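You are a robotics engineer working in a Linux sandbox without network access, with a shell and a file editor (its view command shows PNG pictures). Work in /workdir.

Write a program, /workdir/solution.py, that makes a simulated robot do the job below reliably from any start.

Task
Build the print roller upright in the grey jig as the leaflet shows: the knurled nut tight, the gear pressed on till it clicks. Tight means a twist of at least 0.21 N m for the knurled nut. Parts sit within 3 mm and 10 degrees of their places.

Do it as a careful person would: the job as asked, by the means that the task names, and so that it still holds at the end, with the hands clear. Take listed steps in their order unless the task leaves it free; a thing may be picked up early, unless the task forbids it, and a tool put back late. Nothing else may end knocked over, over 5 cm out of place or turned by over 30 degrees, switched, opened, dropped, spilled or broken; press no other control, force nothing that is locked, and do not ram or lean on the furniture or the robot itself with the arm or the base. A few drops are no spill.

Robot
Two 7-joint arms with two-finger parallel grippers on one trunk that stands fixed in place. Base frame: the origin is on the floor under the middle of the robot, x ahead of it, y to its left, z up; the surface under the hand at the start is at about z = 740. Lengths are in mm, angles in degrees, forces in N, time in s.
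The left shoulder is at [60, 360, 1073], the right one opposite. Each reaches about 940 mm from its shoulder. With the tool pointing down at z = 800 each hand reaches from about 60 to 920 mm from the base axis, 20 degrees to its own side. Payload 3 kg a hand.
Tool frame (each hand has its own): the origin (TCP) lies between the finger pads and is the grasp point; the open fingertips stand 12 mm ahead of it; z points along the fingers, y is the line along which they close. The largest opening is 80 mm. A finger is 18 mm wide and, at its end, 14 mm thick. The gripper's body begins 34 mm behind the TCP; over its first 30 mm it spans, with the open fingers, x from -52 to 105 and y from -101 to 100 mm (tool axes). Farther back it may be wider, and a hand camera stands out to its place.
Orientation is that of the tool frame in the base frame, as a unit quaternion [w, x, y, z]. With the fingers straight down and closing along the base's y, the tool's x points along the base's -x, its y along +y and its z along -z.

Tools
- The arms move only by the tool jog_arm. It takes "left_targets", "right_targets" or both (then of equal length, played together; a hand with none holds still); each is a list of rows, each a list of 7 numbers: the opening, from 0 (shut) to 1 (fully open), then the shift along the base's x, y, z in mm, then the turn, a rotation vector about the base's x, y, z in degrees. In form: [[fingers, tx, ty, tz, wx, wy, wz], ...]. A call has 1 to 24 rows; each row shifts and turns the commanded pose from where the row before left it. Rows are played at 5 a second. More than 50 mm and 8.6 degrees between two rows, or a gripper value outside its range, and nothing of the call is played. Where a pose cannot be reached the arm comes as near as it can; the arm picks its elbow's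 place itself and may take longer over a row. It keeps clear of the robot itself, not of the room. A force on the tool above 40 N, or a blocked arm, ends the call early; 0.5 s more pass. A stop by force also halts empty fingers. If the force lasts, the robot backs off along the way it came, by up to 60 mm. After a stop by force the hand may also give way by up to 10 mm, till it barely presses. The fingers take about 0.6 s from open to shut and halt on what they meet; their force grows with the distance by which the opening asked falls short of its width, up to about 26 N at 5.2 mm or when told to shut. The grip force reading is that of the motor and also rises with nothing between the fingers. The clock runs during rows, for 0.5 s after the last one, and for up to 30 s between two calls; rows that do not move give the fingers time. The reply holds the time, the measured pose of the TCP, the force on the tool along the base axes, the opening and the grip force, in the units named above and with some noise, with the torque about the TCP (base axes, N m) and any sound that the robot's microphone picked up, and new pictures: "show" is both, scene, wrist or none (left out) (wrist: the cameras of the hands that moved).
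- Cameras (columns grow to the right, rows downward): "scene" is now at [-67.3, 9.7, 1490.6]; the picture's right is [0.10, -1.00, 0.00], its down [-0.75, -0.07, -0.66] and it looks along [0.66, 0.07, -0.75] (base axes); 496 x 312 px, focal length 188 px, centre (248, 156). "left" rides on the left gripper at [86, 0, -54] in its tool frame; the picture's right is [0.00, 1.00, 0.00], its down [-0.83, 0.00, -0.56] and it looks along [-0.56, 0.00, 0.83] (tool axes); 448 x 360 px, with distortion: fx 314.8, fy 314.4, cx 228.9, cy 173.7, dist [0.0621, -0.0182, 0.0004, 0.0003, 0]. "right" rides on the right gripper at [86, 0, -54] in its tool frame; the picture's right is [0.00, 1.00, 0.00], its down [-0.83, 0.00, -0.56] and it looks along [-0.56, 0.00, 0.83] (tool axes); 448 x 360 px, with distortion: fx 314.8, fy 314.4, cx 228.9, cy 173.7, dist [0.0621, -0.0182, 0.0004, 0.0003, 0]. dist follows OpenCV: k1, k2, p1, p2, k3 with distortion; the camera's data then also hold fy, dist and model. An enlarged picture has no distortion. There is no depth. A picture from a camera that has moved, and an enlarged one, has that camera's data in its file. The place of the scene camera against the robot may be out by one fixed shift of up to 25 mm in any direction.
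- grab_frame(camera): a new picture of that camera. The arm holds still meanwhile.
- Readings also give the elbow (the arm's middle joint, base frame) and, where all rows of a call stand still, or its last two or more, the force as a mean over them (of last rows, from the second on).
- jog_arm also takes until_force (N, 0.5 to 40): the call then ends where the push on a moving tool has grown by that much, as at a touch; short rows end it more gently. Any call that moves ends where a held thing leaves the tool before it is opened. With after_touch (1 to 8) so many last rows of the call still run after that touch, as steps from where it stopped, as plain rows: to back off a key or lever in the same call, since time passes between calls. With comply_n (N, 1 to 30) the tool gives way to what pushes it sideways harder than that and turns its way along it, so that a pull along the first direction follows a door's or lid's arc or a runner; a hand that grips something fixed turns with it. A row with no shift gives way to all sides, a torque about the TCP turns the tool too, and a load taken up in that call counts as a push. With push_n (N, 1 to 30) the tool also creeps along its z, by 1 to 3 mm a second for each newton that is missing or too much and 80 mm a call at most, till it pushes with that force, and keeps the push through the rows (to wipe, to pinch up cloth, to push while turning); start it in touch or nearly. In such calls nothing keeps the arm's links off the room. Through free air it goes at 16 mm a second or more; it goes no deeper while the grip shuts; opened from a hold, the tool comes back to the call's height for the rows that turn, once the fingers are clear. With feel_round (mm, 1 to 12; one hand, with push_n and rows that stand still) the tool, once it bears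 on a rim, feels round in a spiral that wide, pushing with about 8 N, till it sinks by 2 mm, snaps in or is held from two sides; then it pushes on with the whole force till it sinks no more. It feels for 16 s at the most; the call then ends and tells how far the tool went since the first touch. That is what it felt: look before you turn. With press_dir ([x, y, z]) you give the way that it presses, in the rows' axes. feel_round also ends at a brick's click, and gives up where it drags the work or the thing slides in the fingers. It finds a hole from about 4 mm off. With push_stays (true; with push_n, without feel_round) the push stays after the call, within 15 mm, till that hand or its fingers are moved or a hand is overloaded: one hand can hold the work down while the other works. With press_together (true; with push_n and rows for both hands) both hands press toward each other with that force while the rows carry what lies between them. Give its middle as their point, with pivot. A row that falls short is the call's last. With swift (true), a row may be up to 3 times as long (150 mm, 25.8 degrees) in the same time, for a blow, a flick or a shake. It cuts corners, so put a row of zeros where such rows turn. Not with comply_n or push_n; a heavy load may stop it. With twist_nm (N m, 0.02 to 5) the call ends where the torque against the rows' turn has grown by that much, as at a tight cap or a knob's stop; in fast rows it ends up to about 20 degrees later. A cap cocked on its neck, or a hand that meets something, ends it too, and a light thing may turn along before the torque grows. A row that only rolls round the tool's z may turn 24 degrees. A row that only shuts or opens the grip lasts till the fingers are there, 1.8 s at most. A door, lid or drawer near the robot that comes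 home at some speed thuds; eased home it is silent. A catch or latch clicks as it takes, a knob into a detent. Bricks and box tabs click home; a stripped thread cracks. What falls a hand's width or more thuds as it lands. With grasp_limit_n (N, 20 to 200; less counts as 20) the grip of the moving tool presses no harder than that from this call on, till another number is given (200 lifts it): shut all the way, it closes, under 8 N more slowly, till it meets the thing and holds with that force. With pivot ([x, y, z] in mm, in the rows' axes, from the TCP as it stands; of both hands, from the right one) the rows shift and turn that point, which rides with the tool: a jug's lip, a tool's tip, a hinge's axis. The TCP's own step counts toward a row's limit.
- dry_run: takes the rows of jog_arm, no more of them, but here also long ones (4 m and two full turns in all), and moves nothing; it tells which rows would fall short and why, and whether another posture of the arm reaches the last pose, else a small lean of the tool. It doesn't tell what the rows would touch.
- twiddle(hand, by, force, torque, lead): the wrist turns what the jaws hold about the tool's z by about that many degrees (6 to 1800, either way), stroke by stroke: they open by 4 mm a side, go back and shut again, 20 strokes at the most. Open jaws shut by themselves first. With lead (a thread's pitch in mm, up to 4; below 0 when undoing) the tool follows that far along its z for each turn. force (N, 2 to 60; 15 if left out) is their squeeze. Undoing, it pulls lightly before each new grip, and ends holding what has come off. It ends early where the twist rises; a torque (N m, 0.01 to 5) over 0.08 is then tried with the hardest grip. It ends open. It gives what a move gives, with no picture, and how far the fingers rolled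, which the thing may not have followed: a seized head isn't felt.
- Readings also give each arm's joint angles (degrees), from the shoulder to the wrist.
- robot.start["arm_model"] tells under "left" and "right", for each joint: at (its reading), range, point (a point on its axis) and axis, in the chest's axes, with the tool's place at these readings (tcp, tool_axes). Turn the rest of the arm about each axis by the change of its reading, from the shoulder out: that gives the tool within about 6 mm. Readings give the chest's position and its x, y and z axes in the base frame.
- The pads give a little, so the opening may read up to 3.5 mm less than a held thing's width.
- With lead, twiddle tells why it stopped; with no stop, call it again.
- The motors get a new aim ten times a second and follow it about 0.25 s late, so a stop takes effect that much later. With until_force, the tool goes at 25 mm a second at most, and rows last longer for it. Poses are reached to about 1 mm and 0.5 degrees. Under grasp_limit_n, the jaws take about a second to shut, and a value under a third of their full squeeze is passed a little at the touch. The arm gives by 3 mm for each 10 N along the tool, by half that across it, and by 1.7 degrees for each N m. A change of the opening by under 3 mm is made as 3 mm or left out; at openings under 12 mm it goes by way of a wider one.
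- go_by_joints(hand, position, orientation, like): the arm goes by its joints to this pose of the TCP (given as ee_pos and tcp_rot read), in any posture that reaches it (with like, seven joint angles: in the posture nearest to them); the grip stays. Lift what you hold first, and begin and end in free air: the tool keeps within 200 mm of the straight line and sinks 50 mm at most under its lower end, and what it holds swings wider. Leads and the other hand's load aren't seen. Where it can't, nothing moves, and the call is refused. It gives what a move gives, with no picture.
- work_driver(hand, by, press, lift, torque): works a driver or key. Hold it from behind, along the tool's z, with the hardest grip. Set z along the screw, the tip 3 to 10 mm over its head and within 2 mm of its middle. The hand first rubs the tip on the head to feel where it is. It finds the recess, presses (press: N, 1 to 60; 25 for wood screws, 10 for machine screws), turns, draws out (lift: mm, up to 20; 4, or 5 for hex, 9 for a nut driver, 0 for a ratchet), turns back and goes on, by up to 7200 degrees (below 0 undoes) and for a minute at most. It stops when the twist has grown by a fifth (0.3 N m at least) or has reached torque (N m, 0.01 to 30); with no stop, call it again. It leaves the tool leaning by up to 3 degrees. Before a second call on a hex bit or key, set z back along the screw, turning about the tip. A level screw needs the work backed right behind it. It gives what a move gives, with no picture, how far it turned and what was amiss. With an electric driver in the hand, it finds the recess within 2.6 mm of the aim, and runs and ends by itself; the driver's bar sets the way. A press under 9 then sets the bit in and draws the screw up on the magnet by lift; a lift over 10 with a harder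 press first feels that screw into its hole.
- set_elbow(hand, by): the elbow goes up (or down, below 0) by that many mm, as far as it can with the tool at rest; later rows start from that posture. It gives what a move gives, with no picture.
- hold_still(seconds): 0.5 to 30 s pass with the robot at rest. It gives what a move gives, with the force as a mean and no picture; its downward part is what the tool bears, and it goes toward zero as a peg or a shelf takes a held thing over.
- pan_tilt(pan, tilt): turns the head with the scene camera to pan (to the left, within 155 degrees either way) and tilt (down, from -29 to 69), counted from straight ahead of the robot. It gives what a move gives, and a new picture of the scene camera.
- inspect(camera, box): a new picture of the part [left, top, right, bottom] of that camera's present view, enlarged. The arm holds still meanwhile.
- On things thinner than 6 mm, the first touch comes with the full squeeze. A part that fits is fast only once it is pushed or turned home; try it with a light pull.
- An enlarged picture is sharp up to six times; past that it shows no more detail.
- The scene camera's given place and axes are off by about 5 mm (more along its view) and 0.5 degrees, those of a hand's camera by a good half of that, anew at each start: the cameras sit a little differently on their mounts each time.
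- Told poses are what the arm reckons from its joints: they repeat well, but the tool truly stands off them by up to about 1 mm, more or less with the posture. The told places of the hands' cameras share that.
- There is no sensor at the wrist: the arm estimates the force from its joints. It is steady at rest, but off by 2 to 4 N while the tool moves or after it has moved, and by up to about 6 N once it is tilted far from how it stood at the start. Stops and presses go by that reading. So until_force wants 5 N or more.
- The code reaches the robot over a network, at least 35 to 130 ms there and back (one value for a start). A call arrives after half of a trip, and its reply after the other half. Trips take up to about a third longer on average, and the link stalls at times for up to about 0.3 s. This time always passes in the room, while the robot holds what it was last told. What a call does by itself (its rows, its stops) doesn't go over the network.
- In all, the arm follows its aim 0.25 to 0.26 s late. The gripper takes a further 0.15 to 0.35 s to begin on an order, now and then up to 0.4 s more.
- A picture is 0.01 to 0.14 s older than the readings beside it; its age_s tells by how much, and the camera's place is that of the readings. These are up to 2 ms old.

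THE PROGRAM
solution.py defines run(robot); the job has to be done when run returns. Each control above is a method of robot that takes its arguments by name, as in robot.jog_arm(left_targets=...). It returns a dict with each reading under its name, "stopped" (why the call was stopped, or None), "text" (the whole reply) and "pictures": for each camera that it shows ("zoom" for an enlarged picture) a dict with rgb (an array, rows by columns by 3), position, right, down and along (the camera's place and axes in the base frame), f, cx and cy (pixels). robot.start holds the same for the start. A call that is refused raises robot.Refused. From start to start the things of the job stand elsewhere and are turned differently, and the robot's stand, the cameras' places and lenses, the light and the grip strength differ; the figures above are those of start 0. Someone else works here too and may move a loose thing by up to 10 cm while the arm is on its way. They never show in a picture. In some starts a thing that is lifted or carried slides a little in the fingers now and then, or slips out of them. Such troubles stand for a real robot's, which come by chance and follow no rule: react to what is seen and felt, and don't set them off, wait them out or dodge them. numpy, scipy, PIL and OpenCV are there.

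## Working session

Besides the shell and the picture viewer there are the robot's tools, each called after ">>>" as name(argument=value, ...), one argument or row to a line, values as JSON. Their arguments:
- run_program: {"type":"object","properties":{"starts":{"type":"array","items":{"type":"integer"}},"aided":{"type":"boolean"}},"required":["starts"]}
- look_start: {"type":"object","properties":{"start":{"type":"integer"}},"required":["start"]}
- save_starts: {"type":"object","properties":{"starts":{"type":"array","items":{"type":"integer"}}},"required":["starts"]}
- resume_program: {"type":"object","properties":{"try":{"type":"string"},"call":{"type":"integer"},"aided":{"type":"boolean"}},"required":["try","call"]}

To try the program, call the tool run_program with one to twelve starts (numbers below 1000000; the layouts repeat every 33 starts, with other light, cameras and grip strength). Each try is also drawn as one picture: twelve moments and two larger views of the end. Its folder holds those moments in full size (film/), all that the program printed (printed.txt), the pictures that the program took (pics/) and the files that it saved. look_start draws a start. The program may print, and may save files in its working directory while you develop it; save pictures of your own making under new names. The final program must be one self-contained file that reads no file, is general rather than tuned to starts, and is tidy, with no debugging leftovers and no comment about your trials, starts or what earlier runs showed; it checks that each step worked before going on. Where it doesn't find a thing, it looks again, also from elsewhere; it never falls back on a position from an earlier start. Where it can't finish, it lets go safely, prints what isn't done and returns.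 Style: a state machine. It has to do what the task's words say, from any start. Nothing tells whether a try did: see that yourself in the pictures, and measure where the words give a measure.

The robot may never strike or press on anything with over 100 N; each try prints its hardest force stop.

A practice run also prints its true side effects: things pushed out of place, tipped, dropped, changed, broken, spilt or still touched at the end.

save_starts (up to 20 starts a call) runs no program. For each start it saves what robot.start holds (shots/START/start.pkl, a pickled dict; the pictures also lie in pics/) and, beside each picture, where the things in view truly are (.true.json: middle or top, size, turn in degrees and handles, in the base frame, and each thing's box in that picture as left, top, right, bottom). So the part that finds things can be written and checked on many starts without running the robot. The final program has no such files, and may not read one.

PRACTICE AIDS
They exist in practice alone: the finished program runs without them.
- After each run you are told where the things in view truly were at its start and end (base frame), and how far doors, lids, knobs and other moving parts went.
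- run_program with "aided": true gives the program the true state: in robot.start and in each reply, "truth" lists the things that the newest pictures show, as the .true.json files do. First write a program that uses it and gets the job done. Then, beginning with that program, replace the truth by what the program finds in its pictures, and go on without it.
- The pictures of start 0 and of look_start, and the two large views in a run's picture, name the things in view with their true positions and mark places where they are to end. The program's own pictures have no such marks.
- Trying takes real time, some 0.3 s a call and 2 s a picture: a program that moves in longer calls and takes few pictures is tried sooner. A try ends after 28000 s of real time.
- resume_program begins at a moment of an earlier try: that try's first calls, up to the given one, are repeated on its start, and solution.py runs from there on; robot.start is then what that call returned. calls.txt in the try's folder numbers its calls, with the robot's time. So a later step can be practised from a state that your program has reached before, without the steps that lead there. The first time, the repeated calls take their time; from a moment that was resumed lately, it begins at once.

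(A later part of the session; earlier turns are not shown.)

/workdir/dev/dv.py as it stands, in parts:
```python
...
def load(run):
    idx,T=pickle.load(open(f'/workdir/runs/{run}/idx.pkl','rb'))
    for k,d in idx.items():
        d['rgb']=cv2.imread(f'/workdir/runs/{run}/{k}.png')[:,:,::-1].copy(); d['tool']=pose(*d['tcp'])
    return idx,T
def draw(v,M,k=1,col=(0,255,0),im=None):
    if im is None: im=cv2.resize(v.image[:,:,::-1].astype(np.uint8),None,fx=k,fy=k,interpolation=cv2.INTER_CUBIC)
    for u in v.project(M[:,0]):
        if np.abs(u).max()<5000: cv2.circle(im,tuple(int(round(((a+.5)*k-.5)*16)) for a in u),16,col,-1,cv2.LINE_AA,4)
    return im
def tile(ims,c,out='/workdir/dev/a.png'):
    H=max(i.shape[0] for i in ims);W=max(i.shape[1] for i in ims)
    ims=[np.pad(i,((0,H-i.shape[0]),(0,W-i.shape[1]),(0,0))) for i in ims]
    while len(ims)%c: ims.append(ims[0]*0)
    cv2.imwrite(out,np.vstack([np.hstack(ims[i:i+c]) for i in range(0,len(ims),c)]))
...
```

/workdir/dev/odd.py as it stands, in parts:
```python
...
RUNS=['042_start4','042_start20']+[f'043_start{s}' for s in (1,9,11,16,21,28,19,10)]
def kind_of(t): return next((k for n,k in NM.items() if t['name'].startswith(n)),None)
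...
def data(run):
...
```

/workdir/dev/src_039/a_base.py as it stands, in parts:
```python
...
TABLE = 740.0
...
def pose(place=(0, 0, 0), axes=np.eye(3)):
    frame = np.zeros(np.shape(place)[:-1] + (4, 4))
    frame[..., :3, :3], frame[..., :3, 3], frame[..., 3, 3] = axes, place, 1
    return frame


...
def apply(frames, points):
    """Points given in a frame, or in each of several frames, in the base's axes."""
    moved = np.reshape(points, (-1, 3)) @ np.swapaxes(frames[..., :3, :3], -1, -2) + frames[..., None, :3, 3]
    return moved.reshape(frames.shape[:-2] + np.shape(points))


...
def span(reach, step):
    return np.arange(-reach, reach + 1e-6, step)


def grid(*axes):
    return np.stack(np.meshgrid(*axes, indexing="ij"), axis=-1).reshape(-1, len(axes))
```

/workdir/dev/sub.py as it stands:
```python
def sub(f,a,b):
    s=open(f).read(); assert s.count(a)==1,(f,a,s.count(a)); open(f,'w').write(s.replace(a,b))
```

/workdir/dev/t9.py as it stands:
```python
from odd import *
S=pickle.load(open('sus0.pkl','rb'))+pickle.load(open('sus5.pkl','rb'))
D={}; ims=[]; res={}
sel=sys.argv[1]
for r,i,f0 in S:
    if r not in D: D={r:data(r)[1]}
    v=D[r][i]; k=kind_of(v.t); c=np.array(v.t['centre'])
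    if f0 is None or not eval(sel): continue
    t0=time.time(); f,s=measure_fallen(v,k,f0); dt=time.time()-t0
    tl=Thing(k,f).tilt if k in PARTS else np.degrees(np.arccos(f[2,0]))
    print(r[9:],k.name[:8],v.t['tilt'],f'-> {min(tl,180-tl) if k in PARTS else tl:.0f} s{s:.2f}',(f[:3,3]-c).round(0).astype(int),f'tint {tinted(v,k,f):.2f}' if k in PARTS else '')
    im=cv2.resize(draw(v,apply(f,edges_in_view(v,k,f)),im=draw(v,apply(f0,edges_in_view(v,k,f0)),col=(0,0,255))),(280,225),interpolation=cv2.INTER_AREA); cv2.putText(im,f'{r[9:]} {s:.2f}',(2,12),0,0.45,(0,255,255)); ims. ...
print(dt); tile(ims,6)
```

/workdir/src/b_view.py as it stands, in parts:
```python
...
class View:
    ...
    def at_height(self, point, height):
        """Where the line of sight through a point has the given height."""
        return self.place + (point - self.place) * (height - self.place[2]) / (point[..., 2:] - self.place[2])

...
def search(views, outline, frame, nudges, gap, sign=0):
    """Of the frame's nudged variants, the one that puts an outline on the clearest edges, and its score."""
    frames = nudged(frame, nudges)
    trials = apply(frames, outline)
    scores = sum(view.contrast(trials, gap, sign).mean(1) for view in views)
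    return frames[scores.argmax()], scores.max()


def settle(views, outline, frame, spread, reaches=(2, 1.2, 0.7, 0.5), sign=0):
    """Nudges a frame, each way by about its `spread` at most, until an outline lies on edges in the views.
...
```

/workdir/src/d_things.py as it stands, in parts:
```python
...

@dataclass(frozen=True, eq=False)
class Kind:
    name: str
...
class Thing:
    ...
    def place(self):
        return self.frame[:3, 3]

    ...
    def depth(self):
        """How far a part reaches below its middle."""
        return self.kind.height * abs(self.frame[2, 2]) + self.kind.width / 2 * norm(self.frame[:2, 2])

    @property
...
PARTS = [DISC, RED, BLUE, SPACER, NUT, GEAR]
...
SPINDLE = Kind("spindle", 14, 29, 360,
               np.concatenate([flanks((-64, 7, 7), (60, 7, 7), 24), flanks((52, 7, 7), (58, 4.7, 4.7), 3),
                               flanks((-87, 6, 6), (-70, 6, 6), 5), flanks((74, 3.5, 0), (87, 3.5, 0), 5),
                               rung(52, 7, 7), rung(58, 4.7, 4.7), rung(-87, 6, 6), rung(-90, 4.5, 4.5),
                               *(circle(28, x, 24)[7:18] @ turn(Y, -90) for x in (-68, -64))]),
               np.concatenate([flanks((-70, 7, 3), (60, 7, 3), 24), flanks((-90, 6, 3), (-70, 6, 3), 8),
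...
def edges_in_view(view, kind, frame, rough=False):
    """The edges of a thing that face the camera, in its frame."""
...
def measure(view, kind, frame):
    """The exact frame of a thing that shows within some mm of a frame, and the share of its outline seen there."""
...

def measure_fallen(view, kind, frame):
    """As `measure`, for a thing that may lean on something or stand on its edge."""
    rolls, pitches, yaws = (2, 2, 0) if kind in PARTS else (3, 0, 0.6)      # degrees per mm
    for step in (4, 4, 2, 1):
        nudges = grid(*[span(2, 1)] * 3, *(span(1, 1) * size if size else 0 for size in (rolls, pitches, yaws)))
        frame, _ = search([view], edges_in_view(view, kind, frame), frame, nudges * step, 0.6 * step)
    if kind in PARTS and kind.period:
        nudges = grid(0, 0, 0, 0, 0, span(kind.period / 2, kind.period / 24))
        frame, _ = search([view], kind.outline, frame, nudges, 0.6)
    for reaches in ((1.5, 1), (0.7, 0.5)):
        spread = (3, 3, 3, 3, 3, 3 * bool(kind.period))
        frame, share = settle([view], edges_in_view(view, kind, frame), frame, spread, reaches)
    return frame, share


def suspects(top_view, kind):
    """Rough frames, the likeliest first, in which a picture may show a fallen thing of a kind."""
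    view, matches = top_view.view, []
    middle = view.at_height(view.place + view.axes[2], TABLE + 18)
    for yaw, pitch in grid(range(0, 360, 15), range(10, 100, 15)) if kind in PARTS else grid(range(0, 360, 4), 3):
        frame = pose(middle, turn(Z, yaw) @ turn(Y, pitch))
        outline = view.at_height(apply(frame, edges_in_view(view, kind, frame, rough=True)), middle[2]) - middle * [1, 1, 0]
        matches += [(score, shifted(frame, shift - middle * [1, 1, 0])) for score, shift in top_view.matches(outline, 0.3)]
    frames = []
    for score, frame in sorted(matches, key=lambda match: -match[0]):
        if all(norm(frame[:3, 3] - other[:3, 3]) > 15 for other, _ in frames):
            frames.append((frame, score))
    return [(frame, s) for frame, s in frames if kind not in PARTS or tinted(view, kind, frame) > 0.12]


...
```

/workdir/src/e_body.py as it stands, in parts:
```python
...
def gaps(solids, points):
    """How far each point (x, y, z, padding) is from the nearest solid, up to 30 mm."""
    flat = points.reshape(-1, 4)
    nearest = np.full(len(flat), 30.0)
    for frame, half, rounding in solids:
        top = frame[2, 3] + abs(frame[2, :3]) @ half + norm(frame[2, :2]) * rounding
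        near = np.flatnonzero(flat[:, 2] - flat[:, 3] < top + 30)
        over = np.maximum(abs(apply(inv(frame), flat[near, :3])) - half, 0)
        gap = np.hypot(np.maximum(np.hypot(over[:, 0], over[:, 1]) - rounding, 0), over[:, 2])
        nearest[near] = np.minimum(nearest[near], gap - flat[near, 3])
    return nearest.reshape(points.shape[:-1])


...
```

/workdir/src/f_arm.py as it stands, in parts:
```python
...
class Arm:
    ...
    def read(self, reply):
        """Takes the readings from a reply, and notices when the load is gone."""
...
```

View /workdir/dev/a.png

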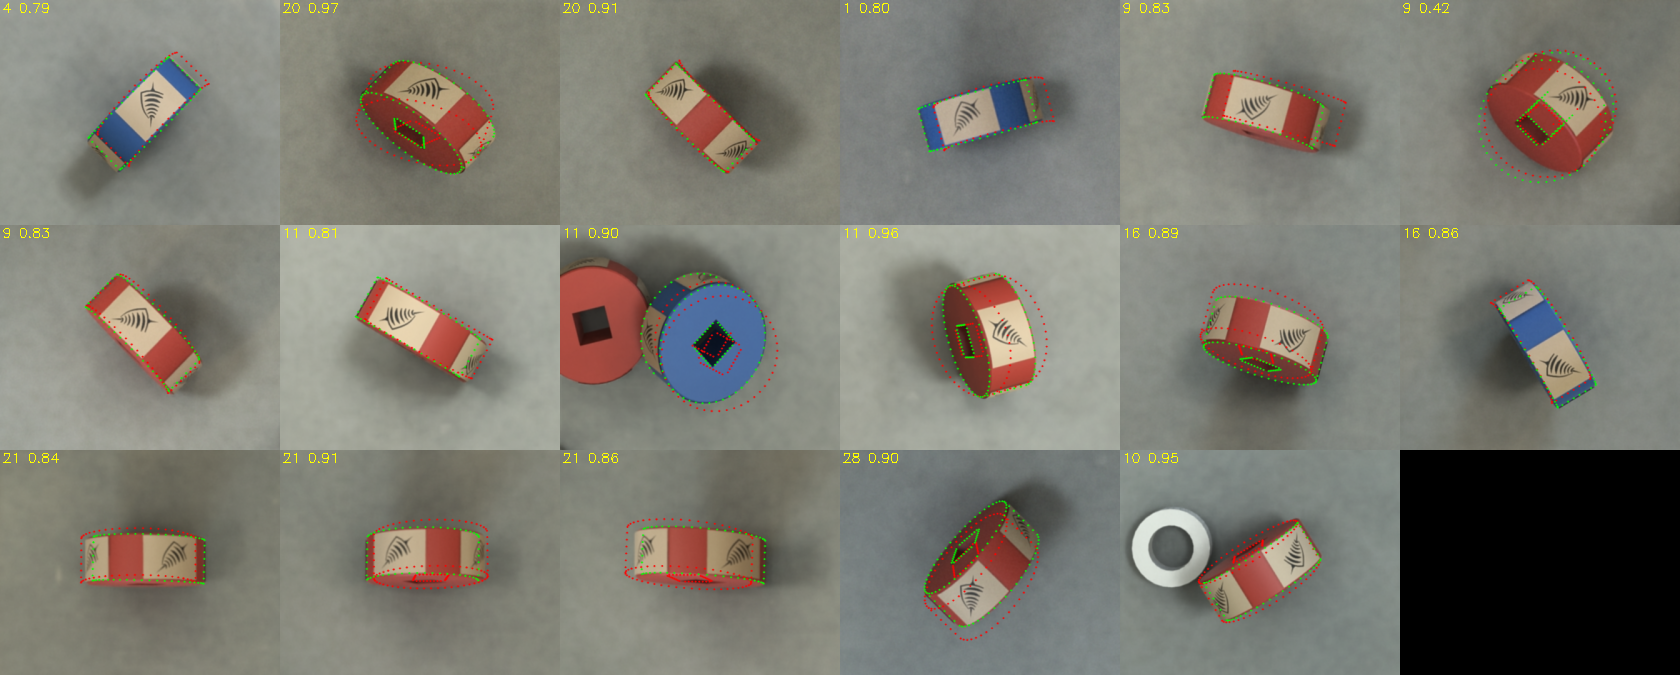

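```bash
cd /workdir && python - <<'E'
import sys,re; sys.path.insert(0,'dev')
s=open('src/d_things.py').read()
a=s.index('def measure_fallen'); b=s.index('def suspects')
s=s[:a]+'''def measure_fallen(view, kind, frame):
    """As `measure`, for a thing that may lean on something or stand on its edge."""
    def resting(fit, leeway):
        lowest = TABLE + Thing(kind, fit).depth
        return pose(view.at_height(fit[:3, 3], np.clip(fit[2, 3], lowest, lowest + leeway)), fit[:3, :3])

    turns = (span(4, 2), span(4, 2), 0) if kind in PARTS else (span(3, 3), span(0.6, 0.6), span(0.6, 0.6))
    for step in (3, 3, 1.5, 0.8):
        nudges = grid(span(2, 1), span(2, 1), span(2, 1), *turns) * step
        frame, _ = search([view], edges_in_view(view, kind, frame, rough=True), frame, nudges, 0.7 * step)
        frame = resting(frame, 0 if kind in PARTS else 25)
    if kind in PARTS and kind.period:
        nudges = grid(0, 0, 0, 0, 0, span(kind.period / 2, kind.period / 24))
        frame, _ = search([view], edges_in_view(view, kind, frame), frame, nudges, 0.6)
    for reaches in ((2, 1.2), (1.2, 0.7, 0.5)):
        spread = (8, 8, 8, 3, 3, 3 * bool(kind.period))
        frame, share = settle([view], edges_in_view(view, kind, frame), frame, spread, reaches)
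    return resting(frame, 40), share


'''+s[b:]
s=s.replace('''        """How far a part reaches below its middle."""
        return self.kind.height * abs(self.frame[2, 2]) + self.kind.width / 2 * norm(self.frame[:2, 2])
''','''        """How far it reaches below its middle."""
        return max(self.place[2] - frame[2, 3] + half_height(frame, *size) for frame, *size in self.solids)
''')
s=s.replace('''@dataclass(frozen=True, eq=False)
class Kind''','''def half_height(frame, half, rounding):
    return abs(frame[2, :3]) @ half + norm(frame[2, :2]) * rounding


@dataclass(frozen=True, eq=False)
class Kind''')
open('src/d_things.py','w').write(s)
from sub import sub
sub('src/e_body.py','''        top = frame[2, 3] + abs(frame[2, :3]) @ half + norm(frame[2, :2]) * rounding
        near = np.flatnonzero(flat[:, 2] - flat[:, 3] < top + 30)''','''        near = np.flatnonzero(flat[:, 2] - flat[:, 3] < frame[2, 3] + half_height(frame, half, rounding) + 30)''')
E
cd dev; python t9.py "k in (RED,BLUE,NUT,GEAR)"
```

```text
4 blue rin 90 -> 90 s0.95 [-1  1  0] tint 0.48
20 red ring 90 -> 90 s0.93 [ 0 -1  0] tint 0.62
20 gear 90 -> 90 s0.87 [ 1 -1  0] tint 0.96
20 red ring 90 -> 90 s0.91 [-1 -1  0] tint 0.27
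1 blue rin 90 -> 89 s0.78 [-1  0  0] tint 0.44
1 knurled  90 -> 90 s1.00 [-1  1  1] tint 0.98
1 knurled  90 -> 90 s0.99 [0 0 2] tint 0.90
9 gear 90 -> 90 s0.74 [0 1 3] tint 1.00
9 red ring 90 -> 90 s0.86 [2 1 0] tint 0.50
9 red ring 90 -> 41 s0.38 [-1 -3  5] tint 0.52
9 red ring 90 -> 89 s0.83 [1 1 2] tint 0.44
11 red ring 90 -> 90 s0.67 [ 0 -4  0] tint 0.35
11 blue rin 25 -> 24 s0.96 [ 2 -2  3] tint 1.00
11 knurled  90 -> 89 s1.00 [ 4 -1  4] tint 0.96
11 gear 18 -> 18 s0.88 [2 0 0] tint 1.00
11 red ring 90 -> 90 s0.96 [ 1 -2  0] tint 0.77
11 knurled  90 -> 89 s1.00 [ 1 -3  2] tint 0.94
11 gear 18 -> 8 s0.43 [-3 -1  3] tint 1.00
16 knurled  90 -> 89 s0.93 [-4  2  6] tint 0.79
16 red ring 90 -> 89 s0.70 [-2  2  0] tint 0.52
16 knurled  90 -> 90 s0.96 [-3  2  4] tint 0.81
16 gear 90 -> 89 s0.93 [-2  3  3] tint 1.00
16 blue rin 90 -> 88 s0.76 [0 0 5] tint 0.31
16 gear 90 -> 90 s0.81 [1 3 3] tint 1.00
16 knurled  90 -> 90 s0.98 [1 1 6] tint 0.96
21 red ring 90 -> 89 s0.64 [2 1 0] tint 0.33
21 red ring 90 -> 88 s0.86 [0 3 1] tint 0.31
21 gear 15 -> 15 s0.83 [1 3 2] tint 1.00
21 red ring 90 -> 90 s0.71 [2 3 0] tint 0.29
21 gear 15 -> 15 s0.76 [1 3 1] tint 1.00
21 knurled  21 -> 22 s0.97 [2 0 1] tint 1.00
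21 knurled  21 -> 17 s0.85 [-1 -4 -1] tint 0.52
28 red ring 90 -> 90 s0.89 [-1  2  0] tint 0.44
28 gear 90 -> 89 s0.75 [-2  1  2] tint 1.00
28 gear 90 -> 73 s0.49 [3 0 1] tint 0.98
10 knurled  90 -> 90 s0.99 [-1  1  3] tint 1.00
10 red ring 90 -> 90 s0.81 [1 2 0] tint 0.29
10 gear 90 -> 90 s0.79 [1 0 3] tint 1.00
10 knurled  90 -> 90 s0.98 [1 1 3] tint 0.88
10 gear 90 -> 84 s0.47 [0 1 1] tint 1.00
0.4874393939971924
```

View /workdir/dev/a.png

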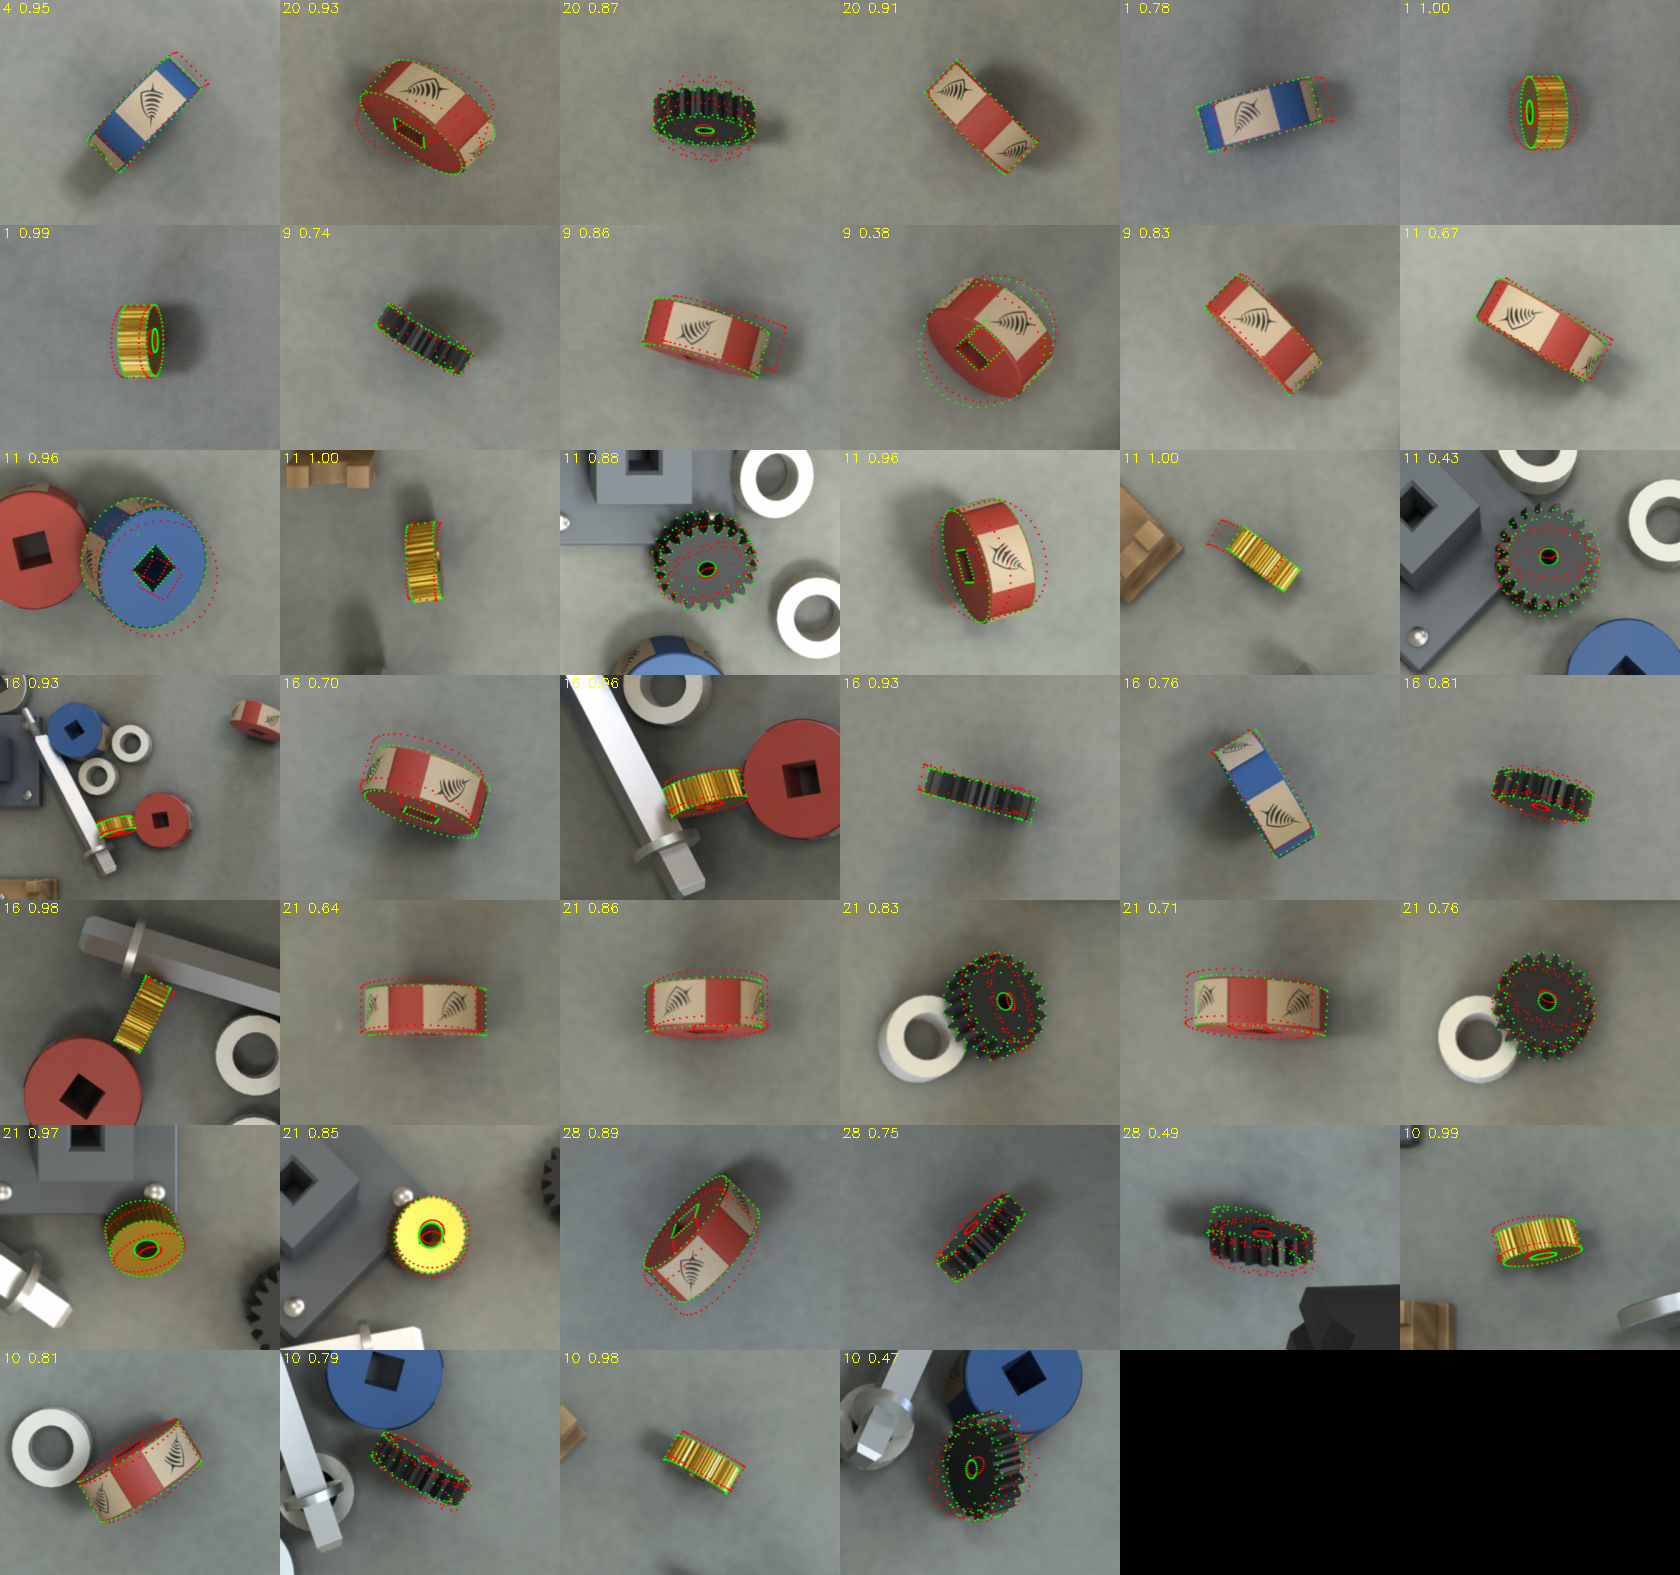

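```bash
cd /workdir/dev; python t9.py "k in (DISC,SPACER,SPINDLE)" | sort -k2,2 -k4,4n | paste - - | column -t -s$'\t'; python t9.py "k in (SPINDLE,)" >/dev/null
```

```text
bash: column: command not found
```

View /workdir/dev/a.png

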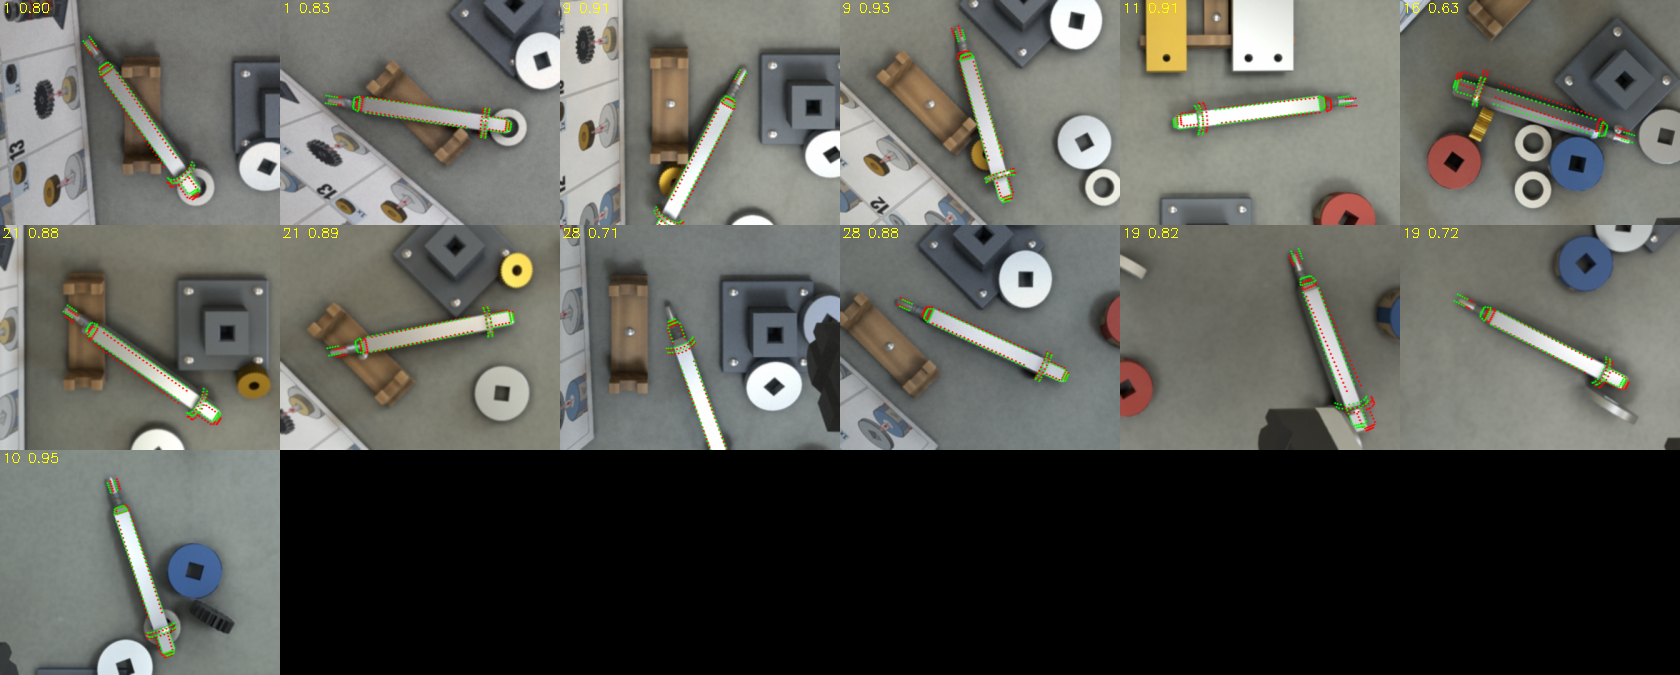

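```bash
cd /workdir/dev; python t9.py "k in (DISC,SPACER,SPINDLE)" | sort -k2,2 -k4,4n | paste - - ; cat > t10.py <<'E'
# hover views, starting from the best zoom fit
from odd import *
S=pickle.load(open('sus0.pkl','rb'))+pickle.load(open('sus5.pkl','rb'))
ims=[]
for r in RUNS:
    D=data(r)[1]; best={}
    for rr,i,f0 in S:
        if rr==r and f0 is not None:
            v=D[i]; f,s=measure_fallen(v,kind_of(v.t),f0); key=tuple(np.array(v.t['centre'])//8)
            if s>0.62 and s>best.get(key,(0,0))[1]: best[key]=(f,s)
    for v in D:
        key=tuple(np.array(v.t['centre'])//8); k=kind_of(v.t); c=np.array(v.t['centre'])
        if v.zoom or key not in best: continue
        f0=best[key][0]; ff,sf=measure(v,k,f0); f,s=measure_fallen(v,k,f0)
        tl=Thing(k,f).tilt if k in PARTS else np.degrees(np.arccos(f[2,0]))
        print(r[9:],k.name[:8],v.t['tilt'],f'-> {min(tl,180-tl) if k in PARTS else tl:.0f} s{s:.2f} flat{sf:.2f}',(f[:3,3]-c).round(0).astype(int),f'roll {np.degrees(np.arcsin(f[2,1])):.0f} {np.degrees(np.arcsin(f0[2,1])):.0f}' if k is SPINDLE else '')
        im=cv2.resize(draw(v,apply(f,edges_in_view(v,k,f))),(280,225),interpolation=cv2.INTER_AREA); cv2.putText(im,f'{r[9:]} {s:.2f}',(2,12),0,0.45,(0,255,255))
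        if s<0.8 or k is SPINDLE: ims.append(im)
tile(ims,6)
E
python t10.py | sort -k2,2 -k4,4n | paste - -
```

```text
0.2635774612426758	28 bearer d 12 -> 21 s0.89 [-1  1  3] tint 1.00
1 bearer d 13 -> 13 s0.92 [1 1 1] tint 1.00	1 bearer d 13 -> 62 s0.52 [ 2  1 16] tint 1.00
28 bearer d 13 -> 13 s0.82 [0 2 0] tint 1.00	10 bearer d 14 -> 19 s1.00 [0 0 3] tint 1.00
9 bearer d 15 -> 14 s0.89 [1 0 2] tint 1.00	9 bearer d 15 -> 15 s0.88 [-1 -1  2] tint 1.00
19 bearer d 17 -> 15 s0.50 [-4  0  0] tint 1.00	19 bearer d 17 -> 21 s1.00 [-2 -1  2] tint 1.00
1 bearer d 24 -> 21 s0.68 [ 2 -1 -1] tint 1.00	1 bearer d 24 -> 24 s0.93 [-2  0  1] tint 1.00
4 bearer d 48 -> 47 s0.92 [0 0 0] tint 1.00	4 bearer d 48 -> 48 s0.94 [-1  0  3] tint 1.00
10 bearer d 90 -> 89 s0.76 [0 1 3] tint 1.00	10 bearer d 90 -> 89 s0.88 [8 3 0] tint 1.00
11 bearer d 90 -> 88 s0.80 [10 -1  0] tint 1.00	11 bearer d 90 -> 89 s0.71 [ 1 -2  0] tint 1.00
19 bearer d 90 -> 76 s0.57 [ 4 17  3] tint 0.44	19 bearer d 90 -> 77 s0.28 [3 7 0] tint 0.50
4 bearer d 90 -> 83 s0.58 [0 4 0] tint 1.00	4 bearer d 90 -> 90 s0.91 [-1  0  0] tint 0.81
1 spindle 92 -> 85 s0.80 [ 7 -1 18] 	1 spindle 92 -> 89 s0.83 [ 0  3 13] 
10 spindle 95 -> 95 s0.95 [1 0 3] 	11 spindle 93 -> 94 s0.91 [3 0 3] 
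16 spindle 91 -> 88 s0.63 [ 3  1 14] 	19 spindle 93 -> 90 s0.72 [-3  6 17] 
19 spindle 93 -> 93 s0.82 [-3  5  4] 	21 spindle 91 -> 89 s0.89 [ 1  0 16] 
21 spindle 91 -> 90 s0.88 [ 8  1 10] 	28 spindle 93 -> 84 s0.71 [-11  -1  14] 
28 spindle 93 -> 94 s0.88 [0 2 4] 	9 spindle 98 -> 94 s0.91 [3 0 5] 
9 spindle 98 -> 98 s0.93 [ 0 -1  5] 	20 white sp 14 -> 13 s0.94 [ 1 -1  0] tint 1.00
20 white sp 14 -> 25 s0.70 [ 1 -1  3] tint 1.00	1 white sp 16 -> 23 s0.91 [-1  1  2] tint 1.00
9 white sp 17 -> 23 s0.92 [3 1 2] tint 1.00	19 white sp 25 -> 14 s0.90 [-1 -2 -2] tint 1.00
19 white sp 25 -> 24 s0.95 [-1  0  1] tint 1.00	10 white sp 90 -> 90 s0.92 [1 0 1] tint 1.00
10 white sp 90 -> 90 s0.97 [1 0 1] tint 0.75	19 white sp 90 -> 89 s0.91 [-1 -1  6] tint 1.00
20 white sp 90 -> 90 s1.00 [0 0 1] tint 0.79	20 white sp 90 -> 90 s1.00 [0 0 1] tint 0.98
4 white sp 90 -> 90 s0.62 [7 5 1] tint 0.19	4 white sp 90 -> 90 s0.78 [-1  0  1] tint 1.00
4 white sp 90 -> 90 s1.00 [ 0 -1  1] tint 0.79	
28 bearer d 12 -> 12 s0.89 flat0.42 [-1  1  1] 	1 bearer d 13 -> 13 s0.82 flat0.70 [-1  1  1] 
28 bearer d 13 -> 13 s0.95 flat0.36 [-1  0  0] 	10 bearer d 14 -> 14 s0.91 flat0.35 [0 0 1] 
9 bearer d 15 -> 16 s0.85 flat0.59 [1 0 4] 	19 bearer d 17 -> 15 s0.66 flat0.33 [ 0 -1  1] 
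1 bearer d 24 -> 24 s0.94 flat0.42 [0 0 0] 	4 bearer d 48 -> 29 s0.60 flat0.39 [ 1  2 -4] 
10 bearer d 90 -> 90 s0.87 flat0.17 [0 1 0] 	11 bearer d 90 -> 81 s0.62 flat0.30 [8 4 0] 
4 bearer d 90 -> 67 s0.67 flat0.34 [ 0 -2  2] 	11 blue rin 25 -> 25 s0.77 flat0.40 [1 0 0] 
1 blue rin 90 -> 86 s0.80 flat0.49 [ 0 -1  1] 	16 blue rin 90 -> 90 s0.76 flat0.33 [1 2 0] 
4 blue rin 90 -> 85 s0.83 flat0.38 [-1 -1  1] 	10 gear 90 -> 74 s0.51 flat0.41 [9 2 1] 
11 gear 18 -> 18 s0.83 flat0.57 [-1 -1  0] 	16 gear 90 -> 89 s0.88 flat0.24 [1 1 1] 
20 gear 90 -> 89 s0.88 flat0.39 [-1  0  1] 	21 gear 15 -> 2 s0.54 flat0.49 [1 0 1] 
28 gear 90 -> 90 s0.73 flat0.31 [-1  0  0] 	9 gear 90 -> 90 s0.81 flat0.25 [1 0 0] 
1 knurled  90 -> 90 s0.98 flat0.56 [0 1 0] 	10 knurled  90 -> 90 s0.98 flat0.58 [1 0 0] 
11 knurled  90 -> 90 s0.96 flat0.48 [0 0 0] 	16 knurled  90 -> 89 s0.91 flat0.56 [0 1 1] 
21 knurled  21 -> 33 s0.99 flat0.62 [-1  1  3] 	10 red ring 90 -> 89 s0.82 flat0.30 [1 1 0] 
11 red ring 90 -> 86 s0.95 flat0.42 [1 1 1] 	16 red ring 90 -> 89 s0.81 flat0.21 [0 0 0] 
20 red ring 90 -> 89 s0.88 flat0.31 [-1 -1  0] 	21 red ring 90 -> 89 s0.79 flat0.29 [0 0 0] 
21 red ring 90 -> 90 s0.79 flat0.31 [1 0 0] 	28 red ring 90 -> 90 s0.91 flat0.34 [0 1 0] 
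9 red ring 90 -> 89 s0.87 flat0.40 [ 0 -1  0] 	9 red ring 90 -> 90 s0.68 flat0.39 [0 1 0] 
1 spindle 92 -> 93 s0.81 flat1.00 [3 3 5] roll -3 -4	10 spindle 95 -> 95 s0.88 flat0.72 [1 0 3] roll 11 5
11 spindle 93 -> 92 s0.87 flat0.96 [ 3 -4  7] roll 6 3	16 spindle 91 -> 86 s0.67 flat0.61 [ 2 -5 23] roll -8 -2
19 spindle 93 -> 95 s0.78 flat0.82 [-1  4  7] roll -10 -19	21 spindle 91 -> 87 s0.72 flat0.36 [-3  5  9] roll 3 -9
28 spindle 93 -> 93 s0.87 flat0.97 [3 2 3] roll -4 -4	9 spindle 98 -> 93 s0.87 flat0.84 [-2  2  6] roll 2 1
20 white sp 14 -> 14 s0.90 flat0.94 [0 0 0] 	1 white sp 16 -> 16 s0.93 flat0.44 [0 0 0] 
9 white sp 17 -> 36 s0.74 flat0.51 [-1 -2  6] 	19 white sp 25 -> 38 s0.80 flat0.49 [-1 -1  4] 
10 white sp 90 -> 90 s0.99 flat0.33 [1 0 1] 	19 white sp 90 -> 90 s0.96 flat0.28 [ 1 -1  2] 
20 white sp 90 -> 90 s0.94 flat0.41 [-1  0  1] 	4 white sp 90 -> 90 s0.90 flat0.34 [0 0 3] 
4 white sp 90 -> 90 s0.96 flat0.45 [0 0 1] 	
```

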